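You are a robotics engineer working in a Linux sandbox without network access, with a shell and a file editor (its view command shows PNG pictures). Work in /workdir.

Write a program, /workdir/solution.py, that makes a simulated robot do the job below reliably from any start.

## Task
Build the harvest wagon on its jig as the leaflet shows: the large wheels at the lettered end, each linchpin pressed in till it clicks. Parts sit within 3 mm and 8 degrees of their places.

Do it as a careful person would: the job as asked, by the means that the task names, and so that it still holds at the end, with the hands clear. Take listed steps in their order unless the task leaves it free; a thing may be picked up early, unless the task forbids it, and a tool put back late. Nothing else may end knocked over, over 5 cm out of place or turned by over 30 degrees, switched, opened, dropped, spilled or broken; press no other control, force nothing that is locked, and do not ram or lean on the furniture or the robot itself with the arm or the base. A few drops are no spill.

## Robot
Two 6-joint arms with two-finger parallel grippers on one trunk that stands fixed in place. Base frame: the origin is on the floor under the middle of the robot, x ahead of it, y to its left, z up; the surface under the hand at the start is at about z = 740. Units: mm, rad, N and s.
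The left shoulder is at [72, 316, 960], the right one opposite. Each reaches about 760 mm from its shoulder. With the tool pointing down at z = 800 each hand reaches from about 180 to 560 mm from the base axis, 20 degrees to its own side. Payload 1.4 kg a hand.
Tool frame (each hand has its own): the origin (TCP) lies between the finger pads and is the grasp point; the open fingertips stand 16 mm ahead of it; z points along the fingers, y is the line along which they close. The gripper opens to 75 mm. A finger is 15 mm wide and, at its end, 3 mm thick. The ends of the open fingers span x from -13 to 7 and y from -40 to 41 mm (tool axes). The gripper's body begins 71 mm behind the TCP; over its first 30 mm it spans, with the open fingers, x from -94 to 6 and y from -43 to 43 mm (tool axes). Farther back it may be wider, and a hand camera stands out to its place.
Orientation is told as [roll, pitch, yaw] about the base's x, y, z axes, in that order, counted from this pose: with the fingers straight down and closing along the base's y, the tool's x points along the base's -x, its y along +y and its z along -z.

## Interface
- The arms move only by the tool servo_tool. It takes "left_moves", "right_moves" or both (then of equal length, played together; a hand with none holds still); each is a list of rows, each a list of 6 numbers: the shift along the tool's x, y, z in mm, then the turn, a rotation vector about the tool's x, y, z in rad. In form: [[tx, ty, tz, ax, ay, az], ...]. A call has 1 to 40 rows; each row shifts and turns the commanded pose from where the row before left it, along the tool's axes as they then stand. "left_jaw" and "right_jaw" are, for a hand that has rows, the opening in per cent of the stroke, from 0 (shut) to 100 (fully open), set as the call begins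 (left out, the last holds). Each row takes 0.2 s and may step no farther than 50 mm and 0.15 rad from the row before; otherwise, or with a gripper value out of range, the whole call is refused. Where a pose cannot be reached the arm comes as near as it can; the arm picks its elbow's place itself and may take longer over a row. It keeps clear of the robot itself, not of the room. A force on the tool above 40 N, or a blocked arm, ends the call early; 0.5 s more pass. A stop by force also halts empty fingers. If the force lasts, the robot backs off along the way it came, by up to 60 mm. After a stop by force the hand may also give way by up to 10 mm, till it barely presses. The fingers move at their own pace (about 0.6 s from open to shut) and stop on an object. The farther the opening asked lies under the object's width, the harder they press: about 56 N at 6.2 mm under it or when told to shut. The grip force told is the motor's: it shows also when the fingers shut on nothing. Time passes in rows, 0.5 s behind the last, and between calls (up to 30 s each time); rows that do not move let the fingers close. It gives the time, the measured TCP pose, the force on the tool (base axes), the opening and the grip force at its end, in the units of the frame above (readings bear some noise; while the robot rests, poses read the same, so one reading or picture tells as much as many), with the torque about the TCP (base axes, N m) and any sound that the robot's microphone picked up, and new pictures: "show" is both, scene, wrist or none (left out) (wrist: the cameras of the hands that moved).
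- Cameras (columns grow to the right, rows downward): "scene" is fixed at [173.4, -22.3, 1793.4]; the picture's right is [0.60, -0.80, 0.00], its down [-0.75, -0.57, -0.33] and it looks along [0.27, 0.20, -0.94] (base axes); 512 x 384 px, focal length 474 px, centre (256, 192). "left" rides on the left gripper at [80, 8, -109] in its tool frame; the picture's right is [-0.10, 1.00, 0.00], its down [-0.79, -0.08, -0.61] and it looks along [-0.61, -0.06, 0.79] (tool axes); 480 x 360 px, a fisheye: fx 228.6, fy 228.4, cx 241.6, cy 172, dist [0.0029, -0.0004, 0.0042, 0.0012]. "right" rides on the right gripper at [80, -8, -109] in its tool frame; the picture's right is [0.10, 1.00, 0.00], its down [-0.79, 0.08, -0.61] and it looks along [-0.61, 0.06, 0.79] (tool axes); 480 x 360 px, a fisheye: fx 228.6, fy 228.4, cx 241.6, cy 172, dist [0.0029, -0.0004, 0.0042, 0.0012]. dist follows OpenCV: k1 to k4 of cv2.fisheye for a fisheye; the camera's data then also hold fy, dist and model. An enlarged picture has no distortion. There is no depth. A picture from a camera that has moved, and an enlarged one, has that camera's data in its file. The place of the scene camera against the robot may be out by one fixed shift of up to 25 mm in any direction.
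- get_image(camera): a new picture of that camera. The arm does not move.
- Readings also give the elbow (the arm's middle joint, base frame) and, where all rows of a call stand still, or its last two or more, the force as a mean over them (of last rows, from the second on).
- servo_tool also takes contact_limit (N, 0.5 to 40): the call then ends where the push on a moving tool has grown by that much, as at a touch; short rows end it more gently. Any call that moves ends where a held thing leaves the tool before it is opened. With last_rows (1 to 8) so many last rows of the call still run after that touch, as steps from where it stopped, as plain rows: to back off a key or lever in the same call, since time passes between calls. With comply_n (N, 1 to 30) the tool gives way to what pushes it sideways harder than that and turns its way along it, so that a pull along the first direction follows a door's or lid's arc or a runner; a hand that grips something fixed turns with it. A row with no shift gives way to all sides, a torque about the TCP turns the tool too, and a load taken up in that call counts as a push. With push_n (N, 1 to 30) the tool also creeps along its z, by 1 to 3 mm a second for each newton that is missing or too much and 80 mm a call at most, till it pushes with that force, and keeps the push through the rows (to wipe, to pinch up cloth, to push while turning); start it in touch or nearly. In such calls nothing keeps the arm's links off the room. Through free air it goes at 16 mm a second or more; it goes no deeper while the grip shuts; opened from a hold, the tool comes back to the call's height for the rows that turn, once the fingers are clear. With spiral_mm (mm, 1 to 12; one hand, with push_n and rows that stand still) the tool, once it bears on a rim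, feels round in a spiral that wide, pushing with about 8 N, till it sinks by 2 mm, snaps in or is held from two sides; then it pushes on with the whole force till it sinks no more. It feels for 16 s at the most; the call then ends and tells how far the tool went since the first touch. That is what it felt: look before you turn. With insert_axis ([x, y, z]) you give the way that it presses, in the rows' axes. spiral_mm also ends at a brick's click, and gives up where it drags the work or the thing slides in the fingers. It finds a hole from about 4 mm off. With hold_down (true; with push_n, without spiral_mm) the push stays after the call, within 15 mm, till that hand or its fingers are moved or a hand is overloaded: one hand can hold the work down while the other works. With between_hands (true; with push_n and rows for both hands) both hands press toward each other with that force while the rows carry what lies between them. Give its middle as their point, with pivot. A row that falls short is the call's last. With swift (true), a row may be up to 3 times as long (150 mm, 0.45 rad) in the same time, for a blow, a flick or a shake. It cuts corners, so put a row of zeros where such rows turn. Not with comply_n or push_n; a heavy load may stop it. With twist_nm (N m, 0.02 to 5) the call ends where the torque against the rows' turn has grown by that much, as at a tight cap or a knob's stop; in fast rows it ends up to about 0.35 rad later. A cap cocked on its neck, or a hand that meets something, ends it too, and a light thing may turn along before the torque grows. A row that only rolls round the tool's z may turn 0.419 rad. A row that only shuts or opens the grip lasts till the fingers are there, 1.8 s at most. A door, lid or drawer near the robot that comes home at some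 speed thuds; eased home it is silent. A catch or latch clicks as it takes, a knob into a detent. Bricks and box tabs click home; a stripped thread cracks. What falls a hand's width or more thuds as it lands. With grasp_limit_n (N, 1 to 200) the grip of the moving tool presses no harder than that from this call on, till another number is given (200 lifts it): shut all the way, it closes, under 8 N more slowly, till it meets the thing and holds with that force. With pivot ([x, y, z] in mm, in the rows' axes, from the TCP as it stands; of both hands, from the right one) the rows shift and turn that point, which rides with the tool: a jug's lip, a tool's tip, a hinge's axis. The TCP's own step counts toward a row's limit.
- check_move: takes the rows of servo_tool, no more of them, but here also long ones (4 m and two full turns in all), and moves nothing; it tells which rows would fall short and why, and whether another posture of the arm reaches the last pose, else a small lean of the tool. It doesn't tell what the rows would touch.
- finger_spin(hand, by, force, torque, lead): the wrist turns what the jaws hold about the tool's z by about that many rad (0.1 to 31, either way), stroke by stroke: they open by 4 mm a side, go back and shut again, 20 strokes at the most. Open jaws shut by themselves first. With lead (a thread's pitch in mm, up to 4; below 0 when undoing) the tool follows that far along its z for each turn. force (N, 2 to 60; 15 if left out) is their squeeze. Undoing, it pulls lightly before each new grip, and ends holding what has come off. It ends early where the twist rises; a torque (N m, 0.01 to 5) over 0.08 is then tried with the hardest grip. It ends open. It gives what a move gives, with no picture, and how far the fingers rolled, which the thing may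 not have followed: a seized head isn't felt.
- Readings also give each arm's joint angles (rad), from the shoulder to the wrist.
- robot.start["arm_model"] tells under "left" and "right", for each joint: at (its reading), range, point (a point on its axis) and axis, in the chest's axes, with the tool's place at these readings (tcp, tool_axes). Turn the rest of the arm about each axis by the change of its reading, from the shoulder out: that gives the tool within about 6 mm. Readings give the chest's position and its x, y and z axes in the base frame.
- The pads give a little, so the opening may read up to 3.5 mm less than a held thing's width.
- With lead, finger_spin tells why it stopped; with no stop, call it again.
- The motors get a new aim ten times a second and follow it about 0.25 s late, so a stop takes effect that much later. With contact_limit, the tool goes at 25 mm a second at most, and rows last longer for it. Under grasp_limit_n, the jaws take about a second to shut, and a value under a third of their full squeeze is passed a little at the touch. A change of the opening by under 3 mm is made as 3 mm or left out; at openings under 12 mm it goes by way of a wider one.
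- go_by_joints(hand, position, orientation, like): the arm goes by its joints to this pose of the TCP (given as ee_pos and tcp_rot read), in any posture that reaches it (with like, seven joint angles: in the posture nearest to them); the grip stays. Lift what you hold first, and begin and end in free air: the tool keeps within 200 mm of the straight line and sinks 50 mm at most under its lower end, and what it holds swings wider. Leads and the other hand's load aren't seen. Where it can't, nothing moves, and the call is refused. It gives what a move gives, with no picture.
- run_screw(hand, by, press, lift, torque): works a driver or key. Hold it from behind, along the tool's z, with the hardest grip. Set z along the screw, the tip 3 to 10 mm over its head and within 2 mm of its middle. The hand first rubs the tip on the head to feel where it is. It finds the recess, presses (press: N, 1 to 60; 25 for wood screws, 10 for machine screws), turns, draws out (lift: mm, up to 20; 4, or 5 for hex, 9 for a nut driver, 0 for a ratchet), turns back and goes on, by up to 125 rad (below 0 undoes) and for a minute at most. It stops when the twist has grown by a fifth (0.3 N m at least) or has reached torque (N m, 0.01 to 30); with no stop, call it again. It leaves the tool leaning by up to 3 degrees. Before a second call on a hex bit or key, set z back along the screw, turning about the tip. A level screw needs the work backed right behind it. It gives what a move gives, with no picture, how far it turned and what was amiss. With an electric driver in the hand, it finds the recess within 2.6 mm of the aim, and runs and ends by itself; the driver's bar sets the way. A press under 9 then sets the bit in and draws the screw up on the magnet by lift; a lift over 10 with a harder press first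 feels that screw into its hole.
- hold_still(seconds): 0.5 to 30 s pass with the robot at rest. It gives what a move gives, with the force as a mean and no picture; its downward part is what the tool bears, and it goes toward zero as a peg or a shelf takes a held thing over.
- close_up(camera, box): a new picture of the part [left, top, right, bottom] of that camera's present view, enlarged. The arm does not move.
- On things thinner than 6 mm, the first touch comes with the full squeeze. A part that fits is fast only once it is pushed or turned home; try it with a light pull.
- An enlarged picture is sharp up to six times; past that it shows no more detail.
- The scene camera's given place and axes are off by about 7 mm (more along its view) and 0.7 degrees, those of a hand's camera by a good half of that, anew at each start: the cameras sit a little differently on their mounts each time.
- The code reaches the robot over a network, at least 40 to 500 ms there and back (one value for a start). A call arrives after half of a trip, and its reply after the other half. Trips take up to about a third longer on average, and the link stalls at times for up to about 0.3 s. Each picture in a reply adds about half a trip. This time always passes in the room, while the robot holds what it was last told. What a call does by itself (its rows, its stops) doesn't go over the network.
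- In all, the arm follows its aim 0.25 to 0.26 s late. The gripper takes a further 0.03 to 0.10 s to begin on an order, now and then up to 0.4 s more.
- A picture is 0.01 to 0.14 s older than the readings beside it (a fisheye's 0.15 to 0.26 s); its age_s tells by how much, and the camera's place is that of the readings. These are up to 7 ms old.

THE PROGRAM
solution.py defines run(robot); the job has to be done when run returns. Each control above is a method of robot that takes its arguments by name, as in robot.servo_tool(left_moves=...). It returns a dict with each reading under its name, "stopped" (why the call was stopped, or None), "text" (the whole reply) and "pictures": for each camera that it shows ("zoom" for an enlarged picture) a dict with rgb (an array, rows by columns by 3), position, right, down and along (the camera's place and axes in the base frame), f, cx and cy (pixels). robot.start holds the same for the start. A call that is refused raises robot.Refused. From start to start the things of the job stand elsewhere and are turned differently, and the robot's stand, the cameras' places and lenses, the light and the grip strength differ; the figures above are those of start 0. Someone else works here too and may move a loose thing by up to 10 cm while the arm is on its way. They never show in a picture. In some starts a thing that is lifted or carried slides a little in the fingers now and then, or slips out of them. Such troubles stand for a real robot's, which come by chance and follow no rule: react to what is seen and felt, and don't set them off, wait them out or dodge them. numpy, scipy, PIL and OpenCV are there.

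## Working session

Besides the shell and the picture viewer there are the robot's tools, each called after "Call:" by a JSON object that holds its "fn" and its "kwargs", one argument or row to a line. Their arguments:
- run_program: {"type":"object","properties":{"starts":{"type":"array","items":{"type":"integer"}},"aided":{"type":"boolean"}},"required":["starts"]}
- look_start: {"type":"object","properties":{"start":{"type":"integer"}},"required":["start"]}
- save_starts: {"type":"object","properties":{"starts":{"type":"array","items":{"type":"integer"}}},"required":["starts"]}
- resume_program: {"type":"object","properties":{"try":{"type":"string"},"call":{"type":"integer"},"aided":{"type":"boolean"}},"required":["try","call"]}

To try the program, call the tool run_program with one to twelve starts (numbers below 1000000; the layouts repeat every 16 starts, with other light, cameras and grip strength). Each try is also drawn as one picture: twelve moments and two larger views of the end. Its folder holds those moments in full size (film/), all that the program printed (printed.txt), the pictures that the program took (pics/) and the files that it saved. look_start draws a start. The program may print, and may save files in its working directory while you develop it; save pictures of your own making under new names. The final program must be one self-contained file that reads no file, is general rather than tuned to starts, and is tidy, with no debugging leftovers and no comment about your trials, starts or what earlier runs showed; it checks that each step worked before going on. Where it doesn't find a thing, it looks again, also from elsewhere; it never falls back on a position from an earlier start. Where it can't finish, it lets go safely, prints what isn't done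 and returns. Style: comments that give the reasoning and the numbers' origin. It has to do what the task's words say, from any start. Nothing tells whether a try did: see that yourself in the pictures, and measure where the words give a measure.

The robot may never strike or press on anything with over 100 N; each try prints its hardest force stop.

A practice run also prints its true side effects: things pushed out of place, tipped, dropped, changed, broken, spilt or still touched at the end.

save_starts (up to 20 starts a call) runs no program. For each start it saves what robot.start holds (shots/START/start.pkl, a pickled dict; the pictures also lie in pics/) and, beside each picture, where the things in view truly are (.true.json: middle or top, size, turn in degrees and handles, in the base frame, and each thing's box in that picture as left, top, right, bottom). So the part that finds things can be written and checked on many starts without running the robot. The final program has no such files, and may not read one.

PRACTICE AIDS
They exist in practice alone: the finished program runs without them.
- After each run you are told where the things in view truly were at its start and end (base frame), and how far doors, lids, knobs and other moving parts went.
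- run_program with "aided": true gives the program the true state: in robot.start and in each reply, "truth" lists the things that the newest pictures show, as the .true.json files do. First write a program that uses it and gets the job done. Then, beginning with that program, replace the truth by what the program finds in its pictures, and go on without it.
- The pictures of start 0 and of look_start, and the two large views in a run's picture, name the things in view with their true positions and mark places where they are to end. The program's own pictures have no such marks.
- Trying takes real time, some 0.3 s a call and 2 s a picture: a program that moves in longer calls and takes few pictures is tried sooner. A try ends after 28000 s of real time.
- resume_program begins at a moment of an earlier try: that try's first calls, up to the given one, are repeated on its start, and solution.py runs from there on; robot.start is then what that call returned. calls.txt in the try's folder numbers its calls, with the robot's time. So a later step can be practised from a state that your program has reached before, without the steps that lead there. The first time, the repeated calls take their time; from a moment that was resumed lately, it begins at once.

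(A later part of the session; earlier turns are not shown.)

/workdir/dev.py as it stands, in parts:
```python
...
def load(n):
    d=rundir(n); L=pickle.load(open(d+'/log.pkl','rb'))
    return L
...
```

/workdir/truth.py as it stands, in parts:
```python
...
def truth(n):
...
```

```bash
cd /workdir; cat src/job.py; cat e_job.py; cat lay.py; cat t3.py t3.sh
```

```text
# ----------------------------------------------------------------------------------------------------- the job

COUNTER = KEEL + 3   # so far beyond the wagon's middle the other hand holds it down while a pin is pressed
LEVERAGE = (PIN_HOLE - KEEL) / (COUNTER + KEEL)   # its share of the force, by the levers about the keel's near edge


def places(wagon):
    """The leaflet's steps, in order."""
    steps, sides = [], (('left', 1), ('right', -1))
    for kind, end in ((LARGE, 'rear'), (SMALL, 'front')):
        x, z = AXLES[kind.name]
        steps += [(f'{end} {side} wheel', kind, shift((x, s * WHEEL_HOME, z)) @ ON_AXLE, -s * Y,
                   AXLE_END + HUB - WHEEL_HOME) for side, s in sides]
        steps += [(f'{end} {side} linchpin', PIN, shift((x, s * PIN_HOLE, z + AXLE_RADIUS)), -Z, 13,
                   [(k * x, -s * COUNTER, BED_TOP) for k in (-1, -0.75, -0.15, 0.15)]) for side, s in sides]
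    steps.append(('pumpkin', PUMPKIN, shift(BED_TOP * Z), -Z, 14.5))
    steps += [(f'{side} stake side', SIDE, shift((0, s * SOCKETS[1], BED_TOP - 13.4)), -Z, 13.4) for side, s in sides]
    return [Place(wagon, *step) for step in steps]


# What a camera misjudges is distance, so a part that misses its hole is tried again this much farther off (mm).
TRIALS = (0, 0, 1.2, -1.2, 0, 2.4, -2.4, 0.6, -0.6, 1.8, -1.8, 3.2, -3.2)


class Job(Cell):

    # ---- getting about

    def travel(self, hand, T, opening=None):
        hand.correct(inv(hand.trim))
        if opening is not None and opening < hand.opening - 3:
            hand.jaws(opening)
        hand.follow(Space(hand).route(hand.joints_for(T), max(hand.opening, opening or 0)), opening)

    def park(self, hand):
        if length(hand.tool[:3, 3] - parking(hand)[:3, 3]) > 30:
            self.travel(hand, parking(hand))

    # ---- getting ready

    def prepare(self):
        scene = Eye(self.robot, 'scene', None)
        self.find_wagon(scene.lens)
        if self.wagon is None:
            self.uncover_wagon(scene)
        self.find_leaflet(scene.lens)
        for hand in self.hands:
            self.park(hand)
        picture = scene.wide()   # now that no arm is in its way
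        self.find_wagon(picture)
        self.find_leaflet(picture)
        for hand in self.hands:
            self.measure(hand)
            self.park(hand)
        picture.camera = self.base @ picture.told
        self.sight_wagon([picture], (15, 15, 15, 0.012, 0.012, 0.012), 25)
        self.scene_camera = picture.camera
        self.find_leaflet(picture)
        self.search()

    def uncover_wagon(self, scene):
        """An arm may hide the wagon. Both draw up and back to their shoulders, and all three cameras look."""
        for inward in (0, 25, -25):
            for hand in self.hands:
                T, y = hand.tool, 1.1 * SHOULDER[hand.side][1]
                hand.glide(shift(max(980 - T[2, 3], 0) * Z) @ T, shift((250, y, 1010)) @ turn(Z, -np.sign(y) * inward) @ pose(DOWN),
                           step=30)
            for eye in [scene] + [hand.eye() for hand in self.hands]:
                self.find_wagon(eye.wide())
                if self.wagon is not None:
                    return
        raise Trouble('the wagon was not found')

    def measure(self, hand):
        """Looks at the wagon from postures as unlike as may be, since the joints' readings are some degrees off."""
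        centre, visited, tips = apply(self.wagon, 50 * Z), [], []
        for _ in range(10):
            choice = np.array(list(itertools.islice(viewpoints(hand, centre, (340, 410, 480), 29), 150)))
            weights = (2, 2, 2, 1, 1, 0.5)
            novelty = cdist(hand.joints_for(choice) * weights, np.reshape(visited, (-1, 6)) * weights).min(1, initial=9)
            self.travel(hand, choice[novelty.argmax()], 75)
            hand.shake(size=0.6)
            visited.append(hand.q)
            wide = hand.eye().wide()
            fit = self.sight_wagon([wide], (20, 20, 20, 0.05, 0.05, 0.05), 25 if len(tips) > 1 else 60)
            if fit:
                hand.correct(inv(fit.motion))
                fit = self.sight_wagon([wide, hand.eye().zoom(centre, 280)], (10, 10, 10, 0.03, 0.03, 0.03), 0)
                hand.correct(inv(hand.trim))
            if fit:
                self.sightings.append((hand, hand.q, wide.camera, fit.covariance))
                tips.append(hand.view_fingertips())
                done = len(tips) >= 4 and hand.place_camera(tips)
                self.calibrate()
                self.survey(Eye(self.robot, hand.side, wide.camera), wide)
                if done:
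                    return
        raise Trouble(f'the {hand.side} arm could not be calibrated')

    def search(self):
        if self.missing():
            eye = Eye(self.robot, 'scene', self.scene_camera)
            self.survey(eye, eye.wide())

    # ---- looking closely

    def look_at(self, hand, thing, search):
        """Refits a thing that the hand is about to take, and tells how far it was off. The hand's error is in that."""
        picture = hand.eye().zoom(thing.centre, 2 * (thing.kind.shape.radius + search) + 10)
        fit = Fit([picture], [thing.body], self.scenery(thing), thing.centre, (6, 6, 3, 0.03, 0.03, 0.1), search=search,
                  rounds=(8, 5, 3, 1.5))
        if fit.agreement < 0.45:
            raise Trouble(f'the {thing.kind.name} is not where it was')
        thing.pose = fit.motion @ thing.pose

    def check_grip(self, hand, pictures):
        """Fits the held thing. The pads fix it along their closing line; it can slide and turn between them."""
        thing = hand.held
        fit = Fit(pictures, [thing.body], self.scenery(thing), apply(thing.pose, hand.point),
                  (2, 0.4, 2, 0.02, 0.1, 0.02), hand.tool[:3, :3], search=4, rounds=(8, 5, 3, 1.5))
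        if fit.count < 12 or fit.agreement < 0.45:
            return
        hand.grip = inv(hand.tool) @ fit.motion @ thing.pose
        hand.carry()
        say('   grip', apply(hand.grip, hand.point), np.degrees(rotvec((hand.grip @ hand.nominal)[:3, :3])))  #D

    def inspect(self, hand):
        self.check_grip(hand, [hand.eye().zoom(hand.held.centre, 2 * hand.held.kind.shape.radius + 20)])

    def look_in(self, hand, spot, search, witness=None):
        """One view of both the wagon and the held part, so that the camera's own errors cancel.

        A single view tells distance to 2 mm only; the camera of a `witness` hand adds what is missing.
        """
        eye, thing = hand.eye(), hand.held
        pictures = [eye.wide()]
        if thing:
            pictures.append(eye.zoom((spot + thing.centre) / 2, 2 * thing.kind.shape.radius + 40))
        fit = Fit(pictures, [(WAGON, self.wagon)], self.scenery(WAGON), spot, (4, 4, 4, 0.02, 0.02, 0.02), search=search,
                  rounds=(8, 5, 3, 1.5))
        if fit.agreement < 0.5:
            raise Trouble('the wagon is not seen well enough')
        hand.correct(inv(fit.motion))
        if thing:
            pictures[1].camera = hand.tool @ hand.mount
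            if witness and witness.eye().sees(thing.centre):
                self.look_in(witness, spot, search)
                pictures.append(witness.eye().zoom(thing.centre, 60))
            self.check_grip(hand, pictures[1:])

    # ---- taking and passing on

    def close_on(self, hand, thing, grasp, tool):
        hand.settle(thing.pose @ tool, 1.3, 0.6)
        say('   at', twist_of(inv(thing.pose @ tool) @ hand.tool, PINCH * Z))  #D
        hand.jaws(0)
        say('   opening', hand.opening, grasp.width)  #D
        if not grasp.width - 4 < hand.opening < grasp.width + 2:
            raise Trouble(f'the fingers missed the {thing.kind.name}')
        hand.hold(thing, grasp, tool)

    def pick(self, thing, hand, grasp, tool, opening):
        say('pick', thing.kind.name, thing.centre, hand.side, 'lean', np.degrees(np.arccos(-(thing.pose @ tool)[2, 2])).round(), grasp.point, grasp.width)  #D
        self.park(self.other(hand))
        self.travel(hand, backed(thing.pose @ tool), opening)
        hand.shake()
        self.look_at(hand, thing, 10)
        hand.settle(thing.pose @ tool @ shift(-15 * Z))
        self.look_at(hand, thing, 3)
        self.close_on(hand, thing, grasp, tool)
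        hand.glide(lifted(hand.tool))
        self.inspect(hand)

    def line_up(self, giver, taker, search):
        """The taker looks at the thing and the giver at the taker's fingertips: each view gives the other's depth."""
        thing, spread = giver.held, np.diag([3.0, 3, 3, 0.01, 0.01, 0.01]) ** 2
        picture = taker.eye().zoom(thing.centre, 2 * (thing.kind.shape.radius + search) + 10)
        fit = Fit([picture], [thing.body], self.scenery(thing), thing.centre, spread, search=search, rounds=(8, 5, 3, 1.5))
        if fit.agreement > 0.45:
            taker.correct(inv(fit.motion))
            spread = fit.covariance + spread / 100
        elif search > 10:
            raise Trouble(f'the {taker.side} hand does not see the {thing.kind.name}')
        if search < 10 and thing.kind is PIN:
            bodies = taker.bodies(fingers=TIPS)
            fit = Fit([giver.eye().zoom(apply(taker.tool, PINCH * Z), 60)], bodies[:2], self.scenery(taker) + bodies[2:],
                      thing.centre, spread, search=search, rounds=(8, 5, 3, 1.5))
            if fit.agreement > 0.6 and fit.count > 15:
                taker.correct(fit.motion)

    def hand_over(self, giver, G, grasp, tool):
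        thing, taker = giver.held, self.other(giver)
        say('hand over', G[:3, 3], 'leans', [np.degrees(np.arccos(-T[2, 2])).round() for T in (G, G @ giver.grip @ tool)], grasp.point, grasp.width)  #D
        self.park(taker)
        self.travel(giver, G)
        giver.shake()
        self.inspect(giver)
        self.travel(taker, backed(thing.pose @ tool), grasp.opening)
        taker.shake()
        for mm, search in ((STAND_OFF, 12), (22, 4), (8, 2)):
            if mm < STAND_OFF:
                taker.settle(thing.pose @ tool @ shift(-mm * Z))
            self.line_up(giver, taker, search)
        self.close_on(taker, thing, grasp, tool)
        giver.held = None
        giver.jaws(giver.grasp.release)
        giver.glide(backed(giver.tool))
        self.park(giver)
        self.inspect(taker)

    def lay_down(self, plan, hand):
        T = plan.resting(hand)
        say('lay down', apply(T @ hand.grip, hand.held.kind.shape.centre))  #D
        self.travel(hand, lifted(T))
        hand.creep([shift(-2 * Z) @ T], 3)
        hand.jaws(hand.grasp.release)
        hand.held = None
        hand.glide(backed(hand.tool))

    # ---- putting in place

    def steady(self, hand, T):
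        """Sets the shut fingertips on the wagon and leaves them bearing on it."""
        spot = apply(T, TIP)
        say('steady', hand.side, apply(inv(self.wagon), spot), 'lean', np.degrees(np.arccos(-T[2, 2])).round())  #D
        self.travel(hand, lifted(T), 0)
        hand.shake()
        self.look_in(hand, spot, 8)
        hand.settle(shift(9 * Z) @ T, 2.0)
        hand.creep([shift(-2 * Z) @ T], 1.5)
        q = hand.joints_for(T)
        hand.play(list(np.linspace(hand.aim, q + hand.lead + hand.push(q, -5 * Z), 5)[1:]))
        say('   bear', apply(inv(self.wagon) @ hand.tool, TIP), 'force', hand.force)  #D

    def insert(self, plan, hand, T):
        place, thing, holder = plan.place, plan.thing, self.other(hand) if plan.place.counter else None
        home = T @ hand.grip
        spot = apply(place.short_of(home, place.depth), thing.kind.nose(home, place.way))
        say('insert', place.name, hand.side, 'lean', np.degrees(np.arccos(-T[2, 2])).round(), 'q', hand.joints_for(T))  #D

        def tool(short):
            return place.short_of(home, short) @ inv(hand.grip)

        self.travel(hand, place.lane(T)[-1])
        if holder:
            self.steady(holder, plan.at_place[hand][0])
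        hand.shake()
        self.look_in(hand, spot, 8)
        for trial in TRIALS:
            hand.settle(tool(place.depth + 6))
            self.look_in(hand, spot, 2, holder)
            place.miss(thing, home)  #D
            offset = shift(trial * unit(place.across(spot - (hand.tool @ hand.mount)[:3, 3])))
            hand.creep([offset @ tool(place.depth + 3), offset @ tool(place.depth - 9)], 0.6)
            place.miss(thing, home)  #D
            self.look_in(hand, spot, 3)
            off, short = place.miss(thing, home)
            if short < place.depth - 0.8 and length(off) < 2.5 + abs(trial) / 2:
                hand.correct(shift(-off))   # the hole now tells where the part is
                if self.press_home(place, hand, holder, home, spot):
                    break
            say('   NOT IN')  #D
            hand.glide(place.short_of(hand.tool, place.depth + 7 - place.miss(thing, home)[1]), step=4)
        else:
            raise Trouble(f'the {place.name} does not go in')
        hand.jaws(hand.grasp.release)
        hand.held, thing.mounted, place.thing = None, True, thing
        hand.glide(backed(hand.tool))
        self.look_at(hand, thing, 3)
        place.miss(thing, home)  #D
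        thing.pose = home
        if holder:
            holder.relax()
            holder.glide(lifted(holder.tool))

    def press_home(self, place, hand, holder, home, spot):
        """Presses in strokes, each firmer than the last: a pin till it clicks, another part till it is seen to be home."""
        thing, clicks = hand.held, self.clicks
        for force in (4, 18, 24, FIRMEST, FIRMEST) if holder else (3, 8):
            ways = {hand: hand.stroke(hand.joints_for(home @ inv(hand.grip)), force * place.way)}
            if holder:
                ways[holder] = holder.stroke(holder.aim - holder.lead, -LEVERAGE * force * Z)
            self.play(ways)
            say('   stroke', force, hand.force, holder and holder.force)  #D
            if self.clicks > clicks:
                return True
            self.look_in(hand, spot, 3)
            off, short = place.miss(thing, home)
            if length(off) > 2.5 or short > place.depth - 3.5:
                return False
            if not holder and short < 1:
                return True
        return not holder and short < 2

    def choose(self, place):
        """The plan and the pick for the part that needs the fewest handovers; among those, the nearest and easiest."""
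        plans = [Plan(self, thing, place) for thing in self.all_of(place.kind) if not thing.mounted]
        for passes in (*range(PASSES + 1), None):
            options = [(plan, pick) for plan in plans if (pick := plan.picking(passes, plan.thing.pose))]
            if options:
                return min(options, key=lambda o: o[1][0] + length(o[0].thing.centre - place.pose[:3, 3]) / 100)
        raise Trouble(f'no {place.kind.name} can be reached')

    def fit_part(self, place):
        """Brings one part to its place, taking up the work wherever an earlier attempt left it."""
        held = next((hand.held for hand in self.hands if hand.held), None)
        if held:
            plan = Plan(self, held, place)
        else:
            plan, (_, *pick) = self.choose(place)
            self.pick(plan.thing, *pick)
        for passes in range(PASSES, -1, -1):
            hand = next(hand for hand in self.hands if hand.held)
            T = plan.placing(hand, inv(hand.grip), hand.grasp.release, 1)[1]
            if T is not None:
                return self.insert(plan, hand, T)
            meeting = next(filter(None, (plan.meeting(hand, hand.grasp, hand.grip, n + 1) for n in range(passes))), None)
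            if not meeting:
                break
            self.hand_over(hand, *meeting)
        self.lay_down(plan, hand)
        raise Trouble(f'the {place.kind.name} has to be taken anew')
STEPS=range(11)
def main(job):
    job.prepare()
    for t in job.things: say(t.kind.name,apply(inv(job.base),t.centre))
    say('missing',[k.name for k in job.missing()], os.getcwd())
    snap(job,'prep')
    PL=places(job.wagon)
    for k in (STEPS(job) if callable(STEPS) else STEPS):
        say('=====',PL[k].name); job.fit_part(PL[k]); snap(job,k)
def run(robot): dev_run(robot,main)
from dev import *
if not os.path.exists('/workdir/v/preps.pkl'):
    pickle.dump({s%16:[d for t,d in runlog(23 if s in (17,18,19,23,29,30,31) else 24,s)['snaps'] if t=='prep'][0] for s in range(16,32)},open('/workdir/v/preps.pkl','wb'))
PREPS=pickle.load(open('/workdir/v/preps.pkl','rb'))
def layout(n):
    c=restore({'snaps':[('prep',PREPS[n%16])]},-1,n)
    for h in c.hands: setq(h,parking(h)); h.opening=75
    return c
def setq(h,T): h.q=h.joints_for(T); h.carry()
def bname(c,b):
    for t in c.things:
        if t.kind.shape is b[0] and np.allclose(t.pose,b[1]): return t.kind.name
    if b[0] is WAGON: return 'wagon'
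    if b[0] is CABINET: return 'cabinet'
    if c.leaflet and b[0] is c.leaflet[0][0]: return 'leaflet'
    return 'room' if len(b[0])==4 and b[0].radius>900 else 'arm'
def why(c,space,poses,opening):
    way=poses[:1]
    for T in poses[1:]: way+=between(way[-1],T,14,.2)
    h=space.hand; nf=2*len(FINGER_BALLS[1])
    for n,T in enumerate(way):
        q=h.joints_for(T)
        if room(q)<=.02: return f'joint{np.argmin(np.minimum(q-LOWEST,HIGHEST-q))+1}@{min(n,1)}'
        B=h.balls(q,opening)
        for b in space.bodies+space.other:
            for nm,part in (('finger',B[:nf]),('palm',B[nf:-11]),('link',B[-11:])):
                if gap(part,[b])<=2:
                    k=[i for i,s in enumerate(b[0]) if gap(part,[(Shape([s]),b[1])])<=2]
                    return f'{nm}-{bname(c,b)}{k[:1]}@{min(n,1)}'
    return None
_layout=layout
def layout(n):
    """the perceived layout with its known faults mended"""
    c=_layout(n); n%=16; w=c.wagon[:3,3]
    if n in (2,4,6,11,13):
        rack=max(c.all_of(RACK),key=lambda t:t.centre[1]); big=max(c.all_of(LARGE),key=lambda t:t.centre[1]); sm=max(c.all_of(SMALL),key=lambda t:t.centre[1])
        sm.pose=min((rack.pose@turn(Z,y)@rack_places(m)[SMALL] for y in (0,180) for m in (1,-1) if length((rack.pose@turn(Z,y)@rack_places(m)[LARGE])[:3,3]-big.centre)<15),key=lambda T:0)
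    for k,bad,(x,y,yaw) in ((8,(388,263),(410-530,290-270,90)),(9,(596,-137),(366-480,261-70,-129))):
        if n==k: min(c.all_of(PIN),key=lambda t:length(apply(inv(c.base),t.centre)[:2]-bad)).pose=c.wagon@shift((x,y,5.5))@turn(Z,yaw)@turn(Y,90)@shift(-1*Z)
    if n==11: c.leaflet=[(Shape([Solid([(w[0]+x+.35*z,w[1]+y,740+z) for x in (250,470) for y in (-240,260) for z in (0,300)])]),np.eye(4))]
    return c
def lean_of(T): return round(np.degrees(np.arccos(np.clip(-T[2,2],-1,1))))
def rehearse(c,only=None):
    out=[]
    for k,pl in enumerate(places(c.wagon)):
        free=[t for t in c.all_of(pl.kind) if not t.mounted]; th=min(free,key=lambda t:length(t.centre-pl.pose[:3,3]))
        s=''.join(w[0] for w in pl.name.split())+':'; t0=time.time()
        try:
          for rep in range(2 if only is None or k in only else 0):
            P,(_,h,g,tool,op)=c.choose(pl); th=P.thing; T=th.pose@tool; setq(h,T); h.opening=g.width; h.hold(th,g,tool); s+=f'{h.side[0].upper()}{lean_of(T)}w{g.width:.0f}'+'n'*(op<g.opening)
            for left in range(PASSES,-1,-1):
                T=P.placing(h,inv(h.grip),h.grasp.release,1)[1]
                if T is not None: break
                m=next(filter(None,(P.meeting(h,h.grasp,h.grip,n) for n in range(1,left+1))),None)
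                if not m: break
                G,g,tool=m; setq(h,G); o=c.other(h); setq(o,th.pose@tool); o.opening=g.width; o.hold(th,g,tool); h.held=None; s+=f'>({lean_of(G)},{lean_of(o.tool)})'; setq(h,parking(h)); h=o
            if T is not None:
                s+=f'={lean_of(T)}'+(f'{h.side[0]}h{lean_of(P.at_place[h][0])}' if pl.counter else h.side[0]); break
            setq(h,P.resting(h)); h.held=None; s+=f' DOWN{(th.centre-c.wagon[:3,3]).round()} '; setq(h,parking(h))
        except Trouble as e: s+='FAIL '+str(e)[:30]
        for h in c.hands: h.held=None; setq(h,parking(h))
        th.pose=pl.pose; th.mounted=True; t=time.time()-t0
        if only is None or k in only: out.append(s+(f'[{t:.0f}s]' if t>15 else ''))
    return ' '.join(out)
from lay import *
for n in map(int,sys.argv[1:]):
    t0=time.time(); print(n,rehearse(layout(n),eval(os.environ.get('ONLY','None'))),round(time.time()-t0),flush=True)
(python3 t3.py 0 1 2 3 4 5 6 7 > v/o1.txt 2>&1 &  python3 t3.py 8 9 10 11 12 13 14 15 > v/o2.txt 2>&1; wait); cat v/o1.txt v/o2.txt
```

```bash
cd /workdir; cat devtail.py build.py dev.py ed.py lg.sh ov.py; cat t14.py t22.py t21.py
```

```text
# ================================================================= development only
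import pickle, time, traceback, os, sys
np.set_printoptions(precision=2, suppress=True, linewidth=170)
DEV = dict(n=0, log=[], fits=0, t0=time.time(), clock=0, quiet=False)
DEVF = open('dev.txt', 'w') if __name__ != 'dev' else sys.stdout
def say(*a):
    print(f"[{DEV['n']} {DEV['clock']:.0f}s]", *a, file=DEVF, flush=True)
class Rec:
    def __init__(s, robot):
        s.r = robot; s.start = robot.start; s.Refused = robot.Refused
    def __getattr__(s, n):
        f = getattr(s.r, n)
        def g(**k):
            DEV['n'] += 1
            try:
                o = f(**k)
            except s.Refused as e:
                DEV['log'].append((n, k, str(e))); raise
            small = dict(o); small['pictures'] = {c: {a: b for a, b in p.items() if a != 'rgb'} for c, p in o.get('pictures', {}).items()}
            DEV['log'].append((n, k, small)); DEV['clock'] = o.get('clock', DEV['clock'])
            odd = [l for l in o.get('text', '').split('\n') if not l.startswith(('clock', 'left_', 'right_', 'chest', 'left joints', 'right joints', 'stops so far'))]
            if n == 'servo_tool' and (odd or o.get('stopped')): say('TEXT', odd, o.get('stopped'))
            for c, p in o.get('pictures', {}).items(): p['call'] = DEV['n']
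            return o
        return g
_pinit = Picture.__init__
def _pi(self, data, camera=None):
    _pinit(self, data, camera); self.call = data.get('call', 0); DEV.setdefault('pics', {})[self.call] = self
Picture.__init__ = _pi
_finit = Fit.__init__
def _name(shape):
    for k, v in globals().items():
        if v is shape or (isinstance(v, Kind) and v.shape is shape): return k
    return 'TIPS'
def _fi(self, pictures, bodies, others, centre, *a, **k):
    _finit(self, pictures, bodies, others, centre, *a, **k)
    tw = twist_of(self.motion, centre); who = sys._getframe(1).f_code.co_name
    sd = np.sqrt(np.diag(self.covariance))
    if who not in ('best_of', 'find_wagon', 'review') or DEV.get('all'):
        say(f'  fit {_name(bodies[0][0])} {who} pics {[p.call for p in pictures]} agree {self.agreement:.2f} n {self.count}/{self.expected} move', tw[:3], np.degrees(tw[3:]), 'sd', sd[:3])
    for line in getattr(self, 'lines', []):
        if hasattr(line, 'home'):
            DEV.setdefault('marks', []).append((line.picture.call, _name(bodies[0][0]), who, self.agreement,
                line.picture.project(apply(self.motion, line.home)).astype(np.float32), line.found.astype(np.float32), line.normal.astype(np.float16), line.sure.astype(np.float16)))
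Fit.__init__ = _fi
def dump(job):
    return dict(wagon=job.wagon, base=job.base, scene=getattr(job, 'scene_camera', None), leaflet=[b[0][0].corners for b in job.leaflet],
        things=[(t.kind.name, t.pose, t.mounted) for t in job.things], call=DEV['n'],
        hands=[dict(errors=h.errors, seat=h.seat, trim=h.trim, q=h.q, aim=h.aim, lead=h.lead, opening=h.opening, grip=h.grip,
                    held=job.things.index(h.held) if h.held else None, grasp=h.held.kind.grasps.index(h.grasp) if h.held else None) for h in job.hands])
def snap(job, tag):
    DEV.setdefault('snaps', []).append((tag, dump(job)))
def dev_run(robot, main):
    job = Job(Rec(robot))
    try:
        main(job)
    except Exception:
        say(traceback.format_exc()); print('CRASH', traceback.format_exc().split('\n')[-2])
    snap(job, 'end')
    say('real', round(time.time() - DEV['t0']), 'cpu', round(time.process_time()), 'pictures', sum(len(l[2]['pictures']) for l in DEV['log'] if isinstance(l[2], dict)))
    DEV["cams"] = {k: p.camera for k, p in DEV.get("pics", {}).items()}
    pickle.dump({k: DEV.get(k) for k in ('log', 'marks', 'snaps', 'cams')}, open('log.pkl', 'wb'))
import sys,os,re
src=''.join(open(f'/workdir/src/{f}.py').read() for f in 'kin vis parts hand cell plan job'.split())
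if len(sys.argv)>1:
    src+=open('/workdir/devtail.py').read()+open(sys.argv[1]).read()
    for a in sys.argv[2:]: src+='\n'+a+'\n'
else:
    src=''.join(l for l in src.splitlines(True) if not l.rstrip().endswith('#D'))
compile(src,'solution.py','exec')
open('/workdir/solution.py','w').write(src); print(src.count('\n'),'lines')
import pickle,glob,sys,time,json,os
from mont import mont
for f in os.environ.get('MODS','kin vis parts hand cell plan job').split():
    if os.path.exists(f'/workdir/src/{f}.py'): exec(compile(open(f'/workdir/src/{f}.py').read(),f'/workdir/src/{f}.py','exec'))
np.set_printoptions(precision=2,suppress=True,linewidth=170)
def rundir(n): return glob.glob(f'/workdir/runs/{n:03d}_*')[0]
def load(n):
    d=rundir(n); L=pickle.load(open(d+'/log.pkl','rb'))
    return L
def shot(n): return pickle.load(open(f'/workdir/shots/{n}/start.pkl','rb'))
def draw(pic,bodies,others=(),k=1,im=None):
    if im is None: im=cv2.resize(pic.colour.astype(np.uint8)[:,:,::-1],None,fx=k,fy=k,interpolation=cv2.INTER_CUBIC).copy()
    l=Outline(pic,bodies[0],list(others),4.5/k)
    if len(l.points):
        l.match(l.pixels,2); r=np.abs(((l.found-l.pixels)*l.normal).sum(1))
        for (u,v),g in zip(l.pixels,(r<1.2)&(l.sure>.25)): cv2.circle(im,(int(((u+.5)*k-.5)*16),int(((v+.5)*k-.5)*16)),12,(255,80,0) if g else (255,0,255),-1,cv2.LINE_AA,4)
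    return im
def runlog(r,s):
    d=glob.glob(f'/workdir/runs/{r:03d}_start{s}')[0]; D=pickle.load(open(d+'/log.pkl','rb'))
    files=sorted((f for f in glob.glob(d+'/pics/*.png') if '/000_' not in f),key=lambda f:int(f.split('/')[-1].split('_')[0]))
    for l in D['log']:
        if isinstance(l[2],dict):
            for c,p in l[2]['pictures'].items(): p['file']=files.pop(0)
    D['dir']=d
    return D
def getpic(D,call,camera=None):
    p=dict(list(D['log'][call-1][2]['pictures'].values())[0]); p['rgb']=cv2.imread(p['file'])[:,:,::-1]
    return Picture(p,camera)
class FakeRobot:
    Refused=RuntimeError
    def __init__(s,n): s.start=shot(n%16)
def restore(D,k=-1,start=0):
    S=D['snaps'][k][1] if isinstance(k,int) else [s for t,s in D['snaps'] if t==k][0]
    c=Job(FakeRobot(start)); c.wagon,c.base,c.scene_camera=S['wagon'],S['base'],S['scene']
    c.leaflet=[(Shape([Solid(p)]),np.eye(4)) for p in S['leaflet']]; K={k.name:k for k in NEEDED}
    for name,P,m in S['things']: t=Thing(K[name],P); t.mounted=m; c.things.append(t)
    for h,d in zip(c.hands,S['hands']):
        for a in ('errors','seat','trim','q','aim','lead','opening','grip'): setattr(h,a,d[a])
        if d['held'] is not None:
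            h.held=c.things[d['held']]; G=h.held.kind.grasps
            h.grasp=G[d['grasp']] if 'grasp' in d else min(G,key=lambda g:min(np.abs(A@g.tool-inv(h.grip)).sum() for A in h.held.kind.alike))
            h.point=apply(inv(h.grip)@inv(h.grasp.tool),h.grasp.point); h.nominal=inv(h.grip)
    return c
def say(*a): print(*a)
def sub(f,a,b,n=1):
    s=open(f'/workdir/src/{f}.py').read(); assert s.count(a)>=1,(f,a); assert n!=1 or s.count(a)==1,(f,a,s.count(a)); open(f'/workdir/src/{f}.py','w').write(s.replace(a,b))
def cut(f,start,end,new):
    s=open(f'/workdir/src/{f}.py').read(); a=s.index(start); b=s.index(end,a) if end else len(s); open(f'/workdir/src/{f}.py','w').write(s[:a]+new+s[b:])
# lg.sh RUN START FROM-PATTERN [exclude]
sed -n "/$3/,\$p" runs/$(printf %03d $1)_start$2/dev.txt | grep -v "^  File\|^    \|^$\|Traceback${4:+\\|$4}" | sed 's/  */ /g; s/\[ /[/g; s/ \]/]/g' | cut -c1-170
"""ov.py RUN START cols scale calls... : pictures with the fits' marks"""
import sys,glob,pickle,cv2,numpy as np
from mont import mont
d=glob.glob(f'runs/{int(sys.argv[1]):03d}_start{sys.argv[2]}')[0]; D=pickle.load(open(d+'/log.pkl','rb'))
files=sorted((f for f in glob.glob(d+'/pics/*.png') if '/000_' not in f),key=lambda f:int(f.split('/')[-1].split('_')[0]))
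FILES={}
for i,l in enumerate(D['log']):
    if isinstance(l[2],dict):
        for c in l[2]['pictures']: FILES.setdefault(i+1,[]).append(files.pop(0))
FILES[0]=[d+'/pics/000_scene.png']
cols,k=int(sys.argv[3]),float(sys.argv[4]); ims=[]
for a in sys.argv[5:]:
    plain=a.endswith('p'); a=a.rstrip('p')
    for n in range(int(a.split('-')[0]),int(a.split('-')[-1])+1):
        for f in FILES.get(n,[]):
            im=cv2.resize(cv2.imread(f),None,fx=k,fy=k,interpolation=cv2.INTER_CUBIC if k>=1 else cv2.INTER_AREA)
            for call,name,who,ag,P,F,N,S in ([] if plain else D['marks'] or []):
                if call==n and (who!='best_of' or ag>.55):
                    r=np.abs(((F-P)*N).sum(1))
                    for (u,v),g in zip(P,(r<1.2)&(S>.25)): cv2.circle(im,(int(((u+.5)*k-.5)*16),int(((v+.5)*k-.5)*16)),12,(255,120,0) if g else (255,0,255),-1,cv2.LINE_AA,4)
            cv2.putText(im,str(n),(3,14),0,0.5,(0,255,255),1); ims.append(im)
mont(ims,'v/a.png',cols,1); print(len(ims))
from lay import *
from truth import truth
NM={'wagon pumpkin':'pumpkin','wheel rack':'rack','linchpin block':'pin block'}
def cmp(c,n):
    T=truth(n%16); w=[t for t in T if t['name']=='wagon bed']; out=[]
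    mine=[(t.kind.name,apply(inv(c.base),t.centre)) for t in c.things]
    tr=[(NM.get(t['name'],t['name']),np.array(t['centre'])) for t in T if 'centre' in t and NM.get(t['name'],t['name']) in [k.name for k in NEEDED]]
    d=[min((p-m for k2,p in tr if k2==k),key=length,default=np.ones(3)*99) for k,m in mine]; off=np.median(d,0)
    for (k,m),v in zip(mine,d):
        if length(v-off)>6: out.append(f'FALSE? {k} {(m+off).round()} {(v-off).round()}')
    for k,p in tr:
        if min([length(m+off-p) for k2,m in mine if k2==k],default=99)>6: out.append(f'MISSED {k} {p}')
    return off.round(),out,[k.name for k in c.missing()],'' if c.leaflet else 'NO LEAFLET'
if __name__=='__main__':
    for n in range(16): print(n,*cmp(layout(n),n))
from lay import *
from collections import Counter
K={k.name.split()[0]:k for k in NEEDED}[os.environ.get('KIND','linchpin')]
for n in map(int,sys.argv[1:]):
    c=layout(n); PL=places(c.wagon)
    for pl in PL:
        if pl.kind is K and K is not PIN: break
        if pl.kind is PIN or pl.kind in (PUMPKIN,SIDE): continue
        th=min((t for t in c.all_of(pl.kind) if not t.mounted),key=lambda t:length(t.centre-pl.pose[:3,3])); th.pose=pl.pose; th.mounted=True
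    tools=K.alike[:, None] @ np.array([g.tool for g in K.grasps]); widths=np.array([g.width for g in K.grasps])
    for th in c.all_of(K):
        P=Plan.__new__(Plan); P.kind=K; poses=th.pose@tools; C=Counter()
        digs = apply(poses, TIP)[..., 2] - np.abs(poses[..., 2, 1]) * (widths / 2 + 4) < TABLE
        for h in c.hands:
            sp=Space(h,parking(c.other(h)),th); cost=strain(h,poses)+np.where(digs,np.inf,0)
            for i,g in cheapest(cost,None):
                T,G=poses[i,g],K.grasps[g]
                if sp.clearance(h.joints_for(T),G.width+4)>1.5 and all(sp.allows([T,Q],G.width+4,1.5) for Q in (backed(T),lifted(T))):
                    w='OK' if in_sight(T@shift(-15*Z)@h.mount,apply(th.pose,P.near(i,G)),sp.bodies,-1)>.5 else 'unseen'
                else: w=why(c,sp,[T,backed(T)],G.width+4) or why(c,sp,[T,lifted(T)],G.width+4)
                C[f'{h.side[0]}{G.width:.0f}:{w}']+=1
        ok=sum(v for k,v in C.items() if 'OK' in k)
        print(n,th.centre.round(),'axis',th.pose[:3,2].round(1),'OK',{k:v for k,v in C.items() if 'OK' in k}, dict(C.most_common(12)) if ok<4 else '')
from lay import *
from collections import Counter
for n in map(int,sys.argv[1:]):
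    c=layout(n); PL=places(c.wagon); place=PL[7]
    for pl in PL[:7]:
        th=min((t for t in c.all_of(pl.kind) if not t.mounted),key=lambda t:length(t.centre-pl.pose[:3,3])); th.pose=pl.pose; th.mounted=True
    holder,placer=c.hands
    tools=PIN.alike[:, None] @ np.array([g.tool for g in PIN.grasps if g.width==11]); poses=(place.pose@tools).reshape(-1,4,4)
    cost=np.maximum(strain(placer,poses),strain(placer,place.short_of(poses,13))); sp=Space(placer,parking(holder)); C=Counter()
    for i, in cheapest(cost,5000):
        q=placer.joints_for(poses[i]); e=q+placer.push(q,-31*Z)
        w=why(c,sp,[poses[i],backed(poses[i])],15) or (why(c,sp,place.lane(poses[i]),15) and 'lane:'+why(c,sp,place.lane(poses[i]),15))
        C[(lean_of(poses[i]),w or ('OK' if room(e)>.02 else f'lead{np.argmin(np.minimum(e-LOWEST,HIGHEST-e))+1}'))]+=1
    print(n,sorted(C.items()))
```

```bash
cd /workdir; export OMP_NUM_THREADS=1; cat truth.py; timeout 500 python3 t22.py 2 3 7 6 | cut -c1-420
```

```text
import json,glob,numpy as np
def truth(n):
    out={}; 
    for f in sorted(glob.glob(f'/workdir/shots/{n}/pics/*.true.json')):
        d=json.load(open(f))
        for k,v in d.items():
            if isinstance(v,list):
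                for x in v:
                    if isinstance(x,dict) and 'name' in x and ('centre' in x or 'top' in x):
                        out[(x['name'],tuple(x.get('centre',x.get('top'))))]=x
    return list(out.values())
2 [235. 249. 746.] axis [ 0. -1.  0.] OK {'l11:OK': 44, 'l3:OK': 29, 'r11:OK': 4, 'r3:OK': 1} 
2 [316. 244. 746.] axis [ 0.1 -1.   0. ] OK {} {'l11:finger-pin block[0]@0': 100, 'l3:finger-pin block[0]@0': 71, 'r11:finger-pin block[0]@0': 22, 'l28:finger-pin block[0]@0': 12, 'r3:finger-pin block[0]@0': 7, 'r28:finger-pin block[0]@0': 4}
2 [214. 169. 746.] axis [-1.   0.3  0. ] OK {'l28:OK': 5} 
2 [249. 113. 746.] axis [1.  0.1 0. ] OK {'l28:OK': 11, 'r28:OK': 8} 
3 [271. 318. 746.] axis [-1.   0.1  0. ] OK {'l3:OK': 17, 'l11:OK': 9, 'l28:OK': 19} 
3 [309. 129. 757.] axis [-0. -0.  1.] OK {'l11:OK': 248, 'r11:OK': 117} 
3 [335.  87. 746.] axis [0.3 0.9 0. ] OK {} {'l11:finger-pin block[0]@0': 108, 'l3:finger-pin block[0]@0': 66, 'r3:finger-pin block[0]@0': 35, 'r11:finger-pin block[0]@0': 34, 'r28:finger-pin block[0]@0': 18, 'l28:finger-pin block[0]@0': 12}
3 [329. 321. 746.] axis [ 1. -0. -0.] OK {'l11:OK': 22, 'l3:OK': 13, 'l28:OK': 19} 
7 [239. 396. 746.] axis [0.9 0.4 0. ] OK {'l11:OK': 8, 'l28:OK': 12} 
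7 [284. 207. 746.] axis [-0.6 -0.8 -0. ] OK {} {'l11:finger-pin block[0]@0': 102, 'l3:finger-pin block[0]@0': 63, 'r11:finger-pin block[0]@0': 27, 'r3:finger-pin block[0]@0': 14, 'l28:finger-pin block[0]@0': 11}
7 [291. 388. 746.] axis [-0.1 -1.   0. ] OK {'l28:OK': 6, 'l3:OK': 33, 'l11:OK': 46} 
7 [308. 233. 757.] axis [ 0. -0.  1.] OK {'l11:OK': 260, 'r11:OK': 26} 
6 [212.  81. 746.] axis [ 0.7 -0.7  0. ] OK {'l11:OK': 2, 'l28:OK': 2, 'l3:OK': 2, 'r11:OK': 4, 'r3:OK': 2} 
6 [210. 122. 746.] axis [-0.9 -0.5  0. ] OK {'l28:OK': 3, 'l11:OK': 1, 'l3:OK': 3, 'r28:OK': 2, 'r3:OK': 1, 'r11:OK': 1} 
6 [ 230. -160.  746.] axis [-0.8 -0.6  0. ] OK {'l11:OK': 2, 'r11:OK': 2, 'r28:OK': 2, 'r3:OK': 2} 
6 [199. -90. 746.] axis [ 0.7 -0.7  0. ] OK {} {'r3:finger-room[0]@0': 36, 'r11:finger-room[0]@0': 34, 'l3:finger-room[0]@0': 29, 'r11:finger-cabinet[0]@0': 27, 'l11:finger-room[0]@0': 26, 'r3:finger-cabinet[0]@0': 24, 'r11:palm-cabinet[0]@0': 18, 'r11:finger-pin block[0]@0': 17, 'l11:palm-cabinet[0]@0': 15, 'r11:palm-rack[0]@0': 14, 'l28:finger-cabinet[0]@0': 8, 'r3:palm-cabinet[0]@0': 8}
```

```bash
cd /workdir; python3 -c "
from truth import truth
for n in (2,3,7):
    for t in truth(n):
        if 'pin' in t['name'] and 'pump' not in t['name']: print(n,{k:v for k,v in t.items() if k!='box'})
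print(sorted({t['name'] for t in truth(2)}))
"
```

```text
2 {'name': 'linchpin', 'centre': [312.0, 238.0, 745.0], 'size': [11.0, 11.0, 28.0], 'yaw': 10.0, 'tilt': 90, 'foot_top_z': [739.0, 752.0]}
2 {'name': 'linchpin', 'centre': [231.0, 244.0, 745.0], 'size': [11.0, 11.0, 28.0], 'yaw': 91.0, 'tilt': 90, 'foot_top_z': [740.0, 751.0]}
2 {'name': 'linchpin', 'centre': [210.0, 164.0, 745.0], 'size': [11.0, 11.0, 28.0], 'yaw': -17.0, 'tilt': 90, 'foot_top_z': [740.0, 751.0]}
2 {'name': 'linchpin', 'centre': [245.0, 108.0, 745.0], 'size': [11.0, 11.0, 28.0], 'yaw': -175.0, 'tilt': 90, 'foot_top_z': [740.0, 751.0]}
3 {'name': 'linchpin', 'centre': [282.0, 336.0, 745.0], 'size': [11.0, 11.0, 28.0], 'yaw': -8.0, 'tilt': 90, 'foot_top_z': [740.0, 751.0]}
3 {'name': 'linchpin', 'centre': [342.0, 338.0, 745.0], 'size': [11.0, 11.0, 28.0], 'yaw': 178.0, 'tilt': 90, 'foot_top_z': [740.0, 751.0]}
3 {'name': 'linchpin', 'centre': [320.0, 148.0, 757.0], 'size': [11.0, 11.0, 28.0], 'yaw': -90.0, 'tilt': 0, 'foot_top_z': [743.0, 771.0]}
3 {'name': 'linchpin', 'centre': [347.0, 105.0, 745.0], 'size': [11.0, 11.0, 28.0], 'yaw': -17.0, 'tilt': 90, 'foot_top_z': [739.0, 752.0]}
7 {'name': 'linchpin', 'centre': [254.0, 383.0, 745.0], 'size': [11.0, 11.0, 28.0], 'yaw': -157.0, 'tilt': 90, 'foot_top_z': [740.0, 751.0]}
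7 {'name': 'linchpin', 'centre': [305.0, 375.0, 745.0], 'size': [11.0, 11.0, 28.0], 'yaw': 89.0, 'tilt': 90, 'foot_top_z': [740.0, 751.0]}
7 {'name': 'linchpin', 'centre': [324.0, 220.0, 757.0], 'size': [11.0, 11.0, 28.0], 'yaw': -89.0, 'tilt': 0, 'foot_top_z': [743.0, 771.0]}
7 {'name': 'linchpin', 'centre': [294.0, 197.0, 745.0], 'size': [11.0, 11.0, 28.0], 'yaw': 176.0, 'tilt': 90, 'foot_top_z': [738.0, 753.0]}
['brown kit box front wall', 'brown kit box inner wall', 'brown kit box left front ear', 'brown kit box right front ear', 'brown kit box wall top', 'large wheel', 'linchpin', 'small wheel', 'stake side', 'wagon pumpkin']
```

```bash
cd /workdir; python3 -c "
import json
d=json.load(open('shots/2/pics/000_scene.true.json'))
for k,v in d.items():
    if isinstance(v,list):
        for x in v: print(k,str(x)[:200])
    else: print(k,str(v)[:300])
" | grep -v "kit box" | cut -c1-220; ls runs/030_start16; python3 - <<E
import pickle
D=pickle.load(open('/workdir/runs/023_start18/log.pkl','rb'))
for l in D['log']:
    if isinstance(l[2],dict) and l[2].get('truth'):
        t=l[2]['truth']
        print(type(t), [ (x['name']) for x in (t if isinstance(t,list) else sum(t.values(),[]))][:40]); break
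E
```

```text
time_s 0.0
things {'name': 'large wheel', 'centre': [462.0, 351.0, 775.0], 'size': [55.0, 55.0, 24.0], 'yaw': -159.0, 'tilt': 90, 'foot_top_z': [747.0, 802.0], 'box': [274, 112, 289, 128]}
things {'name': 'small wheel', 'centre': [565.0, 390.0, 769.0], 'size': [43.0, 43.0, 24.0], 'yaw': 20.0, 'tilt': 90, 'foot_top_z': [747.0, 790.0], 'box': [301, 94, 313, 106]}
things {'name': 'stake side', 'centre': [495.0, 428.0, 769.0], 'size': [9.0, 156.0, 53.0], 'yaw': -70.0, 'tilt': 0, 'foot_top_z': [743.0, 796.0], 'box': [268, 78, 302, 109]}
things {'name': 'large wheel', 'centre': [301.0, 22.0, 775.0], 'size': [55.0, 55.0, 24.0], 'yaw': -174.0, 'tilt': 90, 'foot_top_z': [747.0, 802.0], 'box': [263, 233, 283, 246]}
things {'name': 'small wheel', 'centre': [410.0, 33.0, 769.0], 'size': [43.0, 43.0, 24.0], 'yaw': 6.0, 'tilt': 90, 'foot_top_z': [747.0, 790.0], 'box': [300, 217, 315, 227]}
things {'name': 'stake side', 'centre': [365.0, -32.0, 769.0], 'size': [9.0, 156.0, 53.0], 'yaw': -84.0, 'tilt': 0, 'foot_top_z': [743.0, 796.0], 'box': [276, 234, 329, 265]}
things {'name': 'wagon pumpkin', 'centre': [521.0, -4.0, 766.0], 'size': [52.0, 52.0, 52.0], 'yaw': -106.0, 'tilt': 0, 'foot_top_z': [740.0, 792.0], 'box': [339, 212, 359, 231]}
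things {'name': 'linchpin', 'centre': [312.0, 238.0, 745.0], 'size': [11.0, 11.0, 28.0], 'yaw': 10.0, 'tilt': 90, 'foot_top_z': [739.0, 752.0]}
things {'name': 'linchpin', 'centre': [231.0, 244.0, 745.0], 'size': [11.0, 11.0, 28.0], 'yaw': 91.0, 'tilt': 90, 'foot_top_z': [740.0, 751.0]}
things {'name': 'linchpin', 'centre': [210.0, 164.0, 745.0], 'size': [11.0, 11.0, 28.0], 'yaw': -17.0, 'tilt': 90, 'foot_top_z': [740.0, 751.0]}
things {'name': 'linchpin', 'centre': [245.0, 108.0, 745.0], 'size': [11.0, 11.0, 28.0], 'yaw': -175.0, 'tilt': 90, 'foot_top_z': [740.0, 751.0]}
calls.txt
dev.txt
film
film.png
log.pkl
pics
printed.txt
solution.py
<class 'list'> ['large wheel', 'small wheel', 'stake side', 'large wheel', 'small wheel', 'stake side', 'wagon pumpkin', 'linchpin', 'linchpin', 'linchpin', 'linchpin', 'brown kit box right front ear', 'brown kit box inner wall', 'brown kit box wall top', 'linchpin block', 'brown kit box front wall']
```

```bash
cd /workdir; python3 - <<E
import pickle,glob
for s in (18,19,23):
  D=pickle.load(open(f'/workdir/runs/023_start{s}/log.pkl','rb')); seen={}
  for l in D['log']:
    if isinstance(l[2],dict) and l[2].get('truth'):
        for x in l[2]['truth']:
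            if 'kit box' not in x['name']: seen.setdefault(x['name'],x)
  print(s,list(seen))
  for k in seen:
    if 'block' in k or 'rack' in k or 'jig' in k: print(seen[k])
E
```

```text
18 ['large wheel', 'small wheel', 'stake side', 'wagon pumpkin', 'linchpin', 'linchpin block', 'wagon bed', 'wheel rack', 'wagon leaflet']
{'name': 'linchpin block', 'centre': [283.0, 226.0, 748.0], 'size': [170.0, 40.0, 16.0], 'yaw': -96.0, 'tilt': 0, 'foot_top_z': [740.0, 756.0]}
{'name': 'wheel rack', 'centre': [362.0, -2.0, 748.0], 'size': [100.0, 200.0, 16.0], 'yaw': -84.0, 'tilt': 0, 'foot_top_z': [740.0, 756.0]}
19 ['large wheel', 'small wheel', 'stake side', 'wagon pumpkin', 'linchpin', 'wagon bed', 'linchpin block', 'wheel rack', 'wagon leaflet']
{'name': 'linchpin block', 'centre': [320.0, 170.0, 748.0], 'size': [170.0, 40.0, 16.0], 'yaw': -90.0, 'tilt': 0, 'foot_top_z': [740.0, 756.0]}
{'name': 'wheel rack', 'centre': [484.0, 413.0, 748.0], 'size': [100.0, 200.0, 16.0], 'yaw': -68.0, 'tilt': 0, 'foot_top_z': [740.0, 756.0]}
23 ['large wheel', 'small wheel', 'stake side', 'wagon pumpkin', 'linchpin', 'wheel rack', 'wagon bed', 'linchpin block']
{'name': 'wheel rack', 'centre': [440.0, 436.0, 748.0], 'size': [100.0, 200.0, 16.0], 'yaw': -118.0, 'tilt': 0, 'foot_top_z': [740.0, 756.0]}
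{'name': 'linchpin block', 'centre': [324.0, 242.0, 748.0], 'size': [170.0, 40.0, 16.0], 'yaw': -89.0, 'tilt': 0, 'foot_top_z': [740.0, 756.0]}
```

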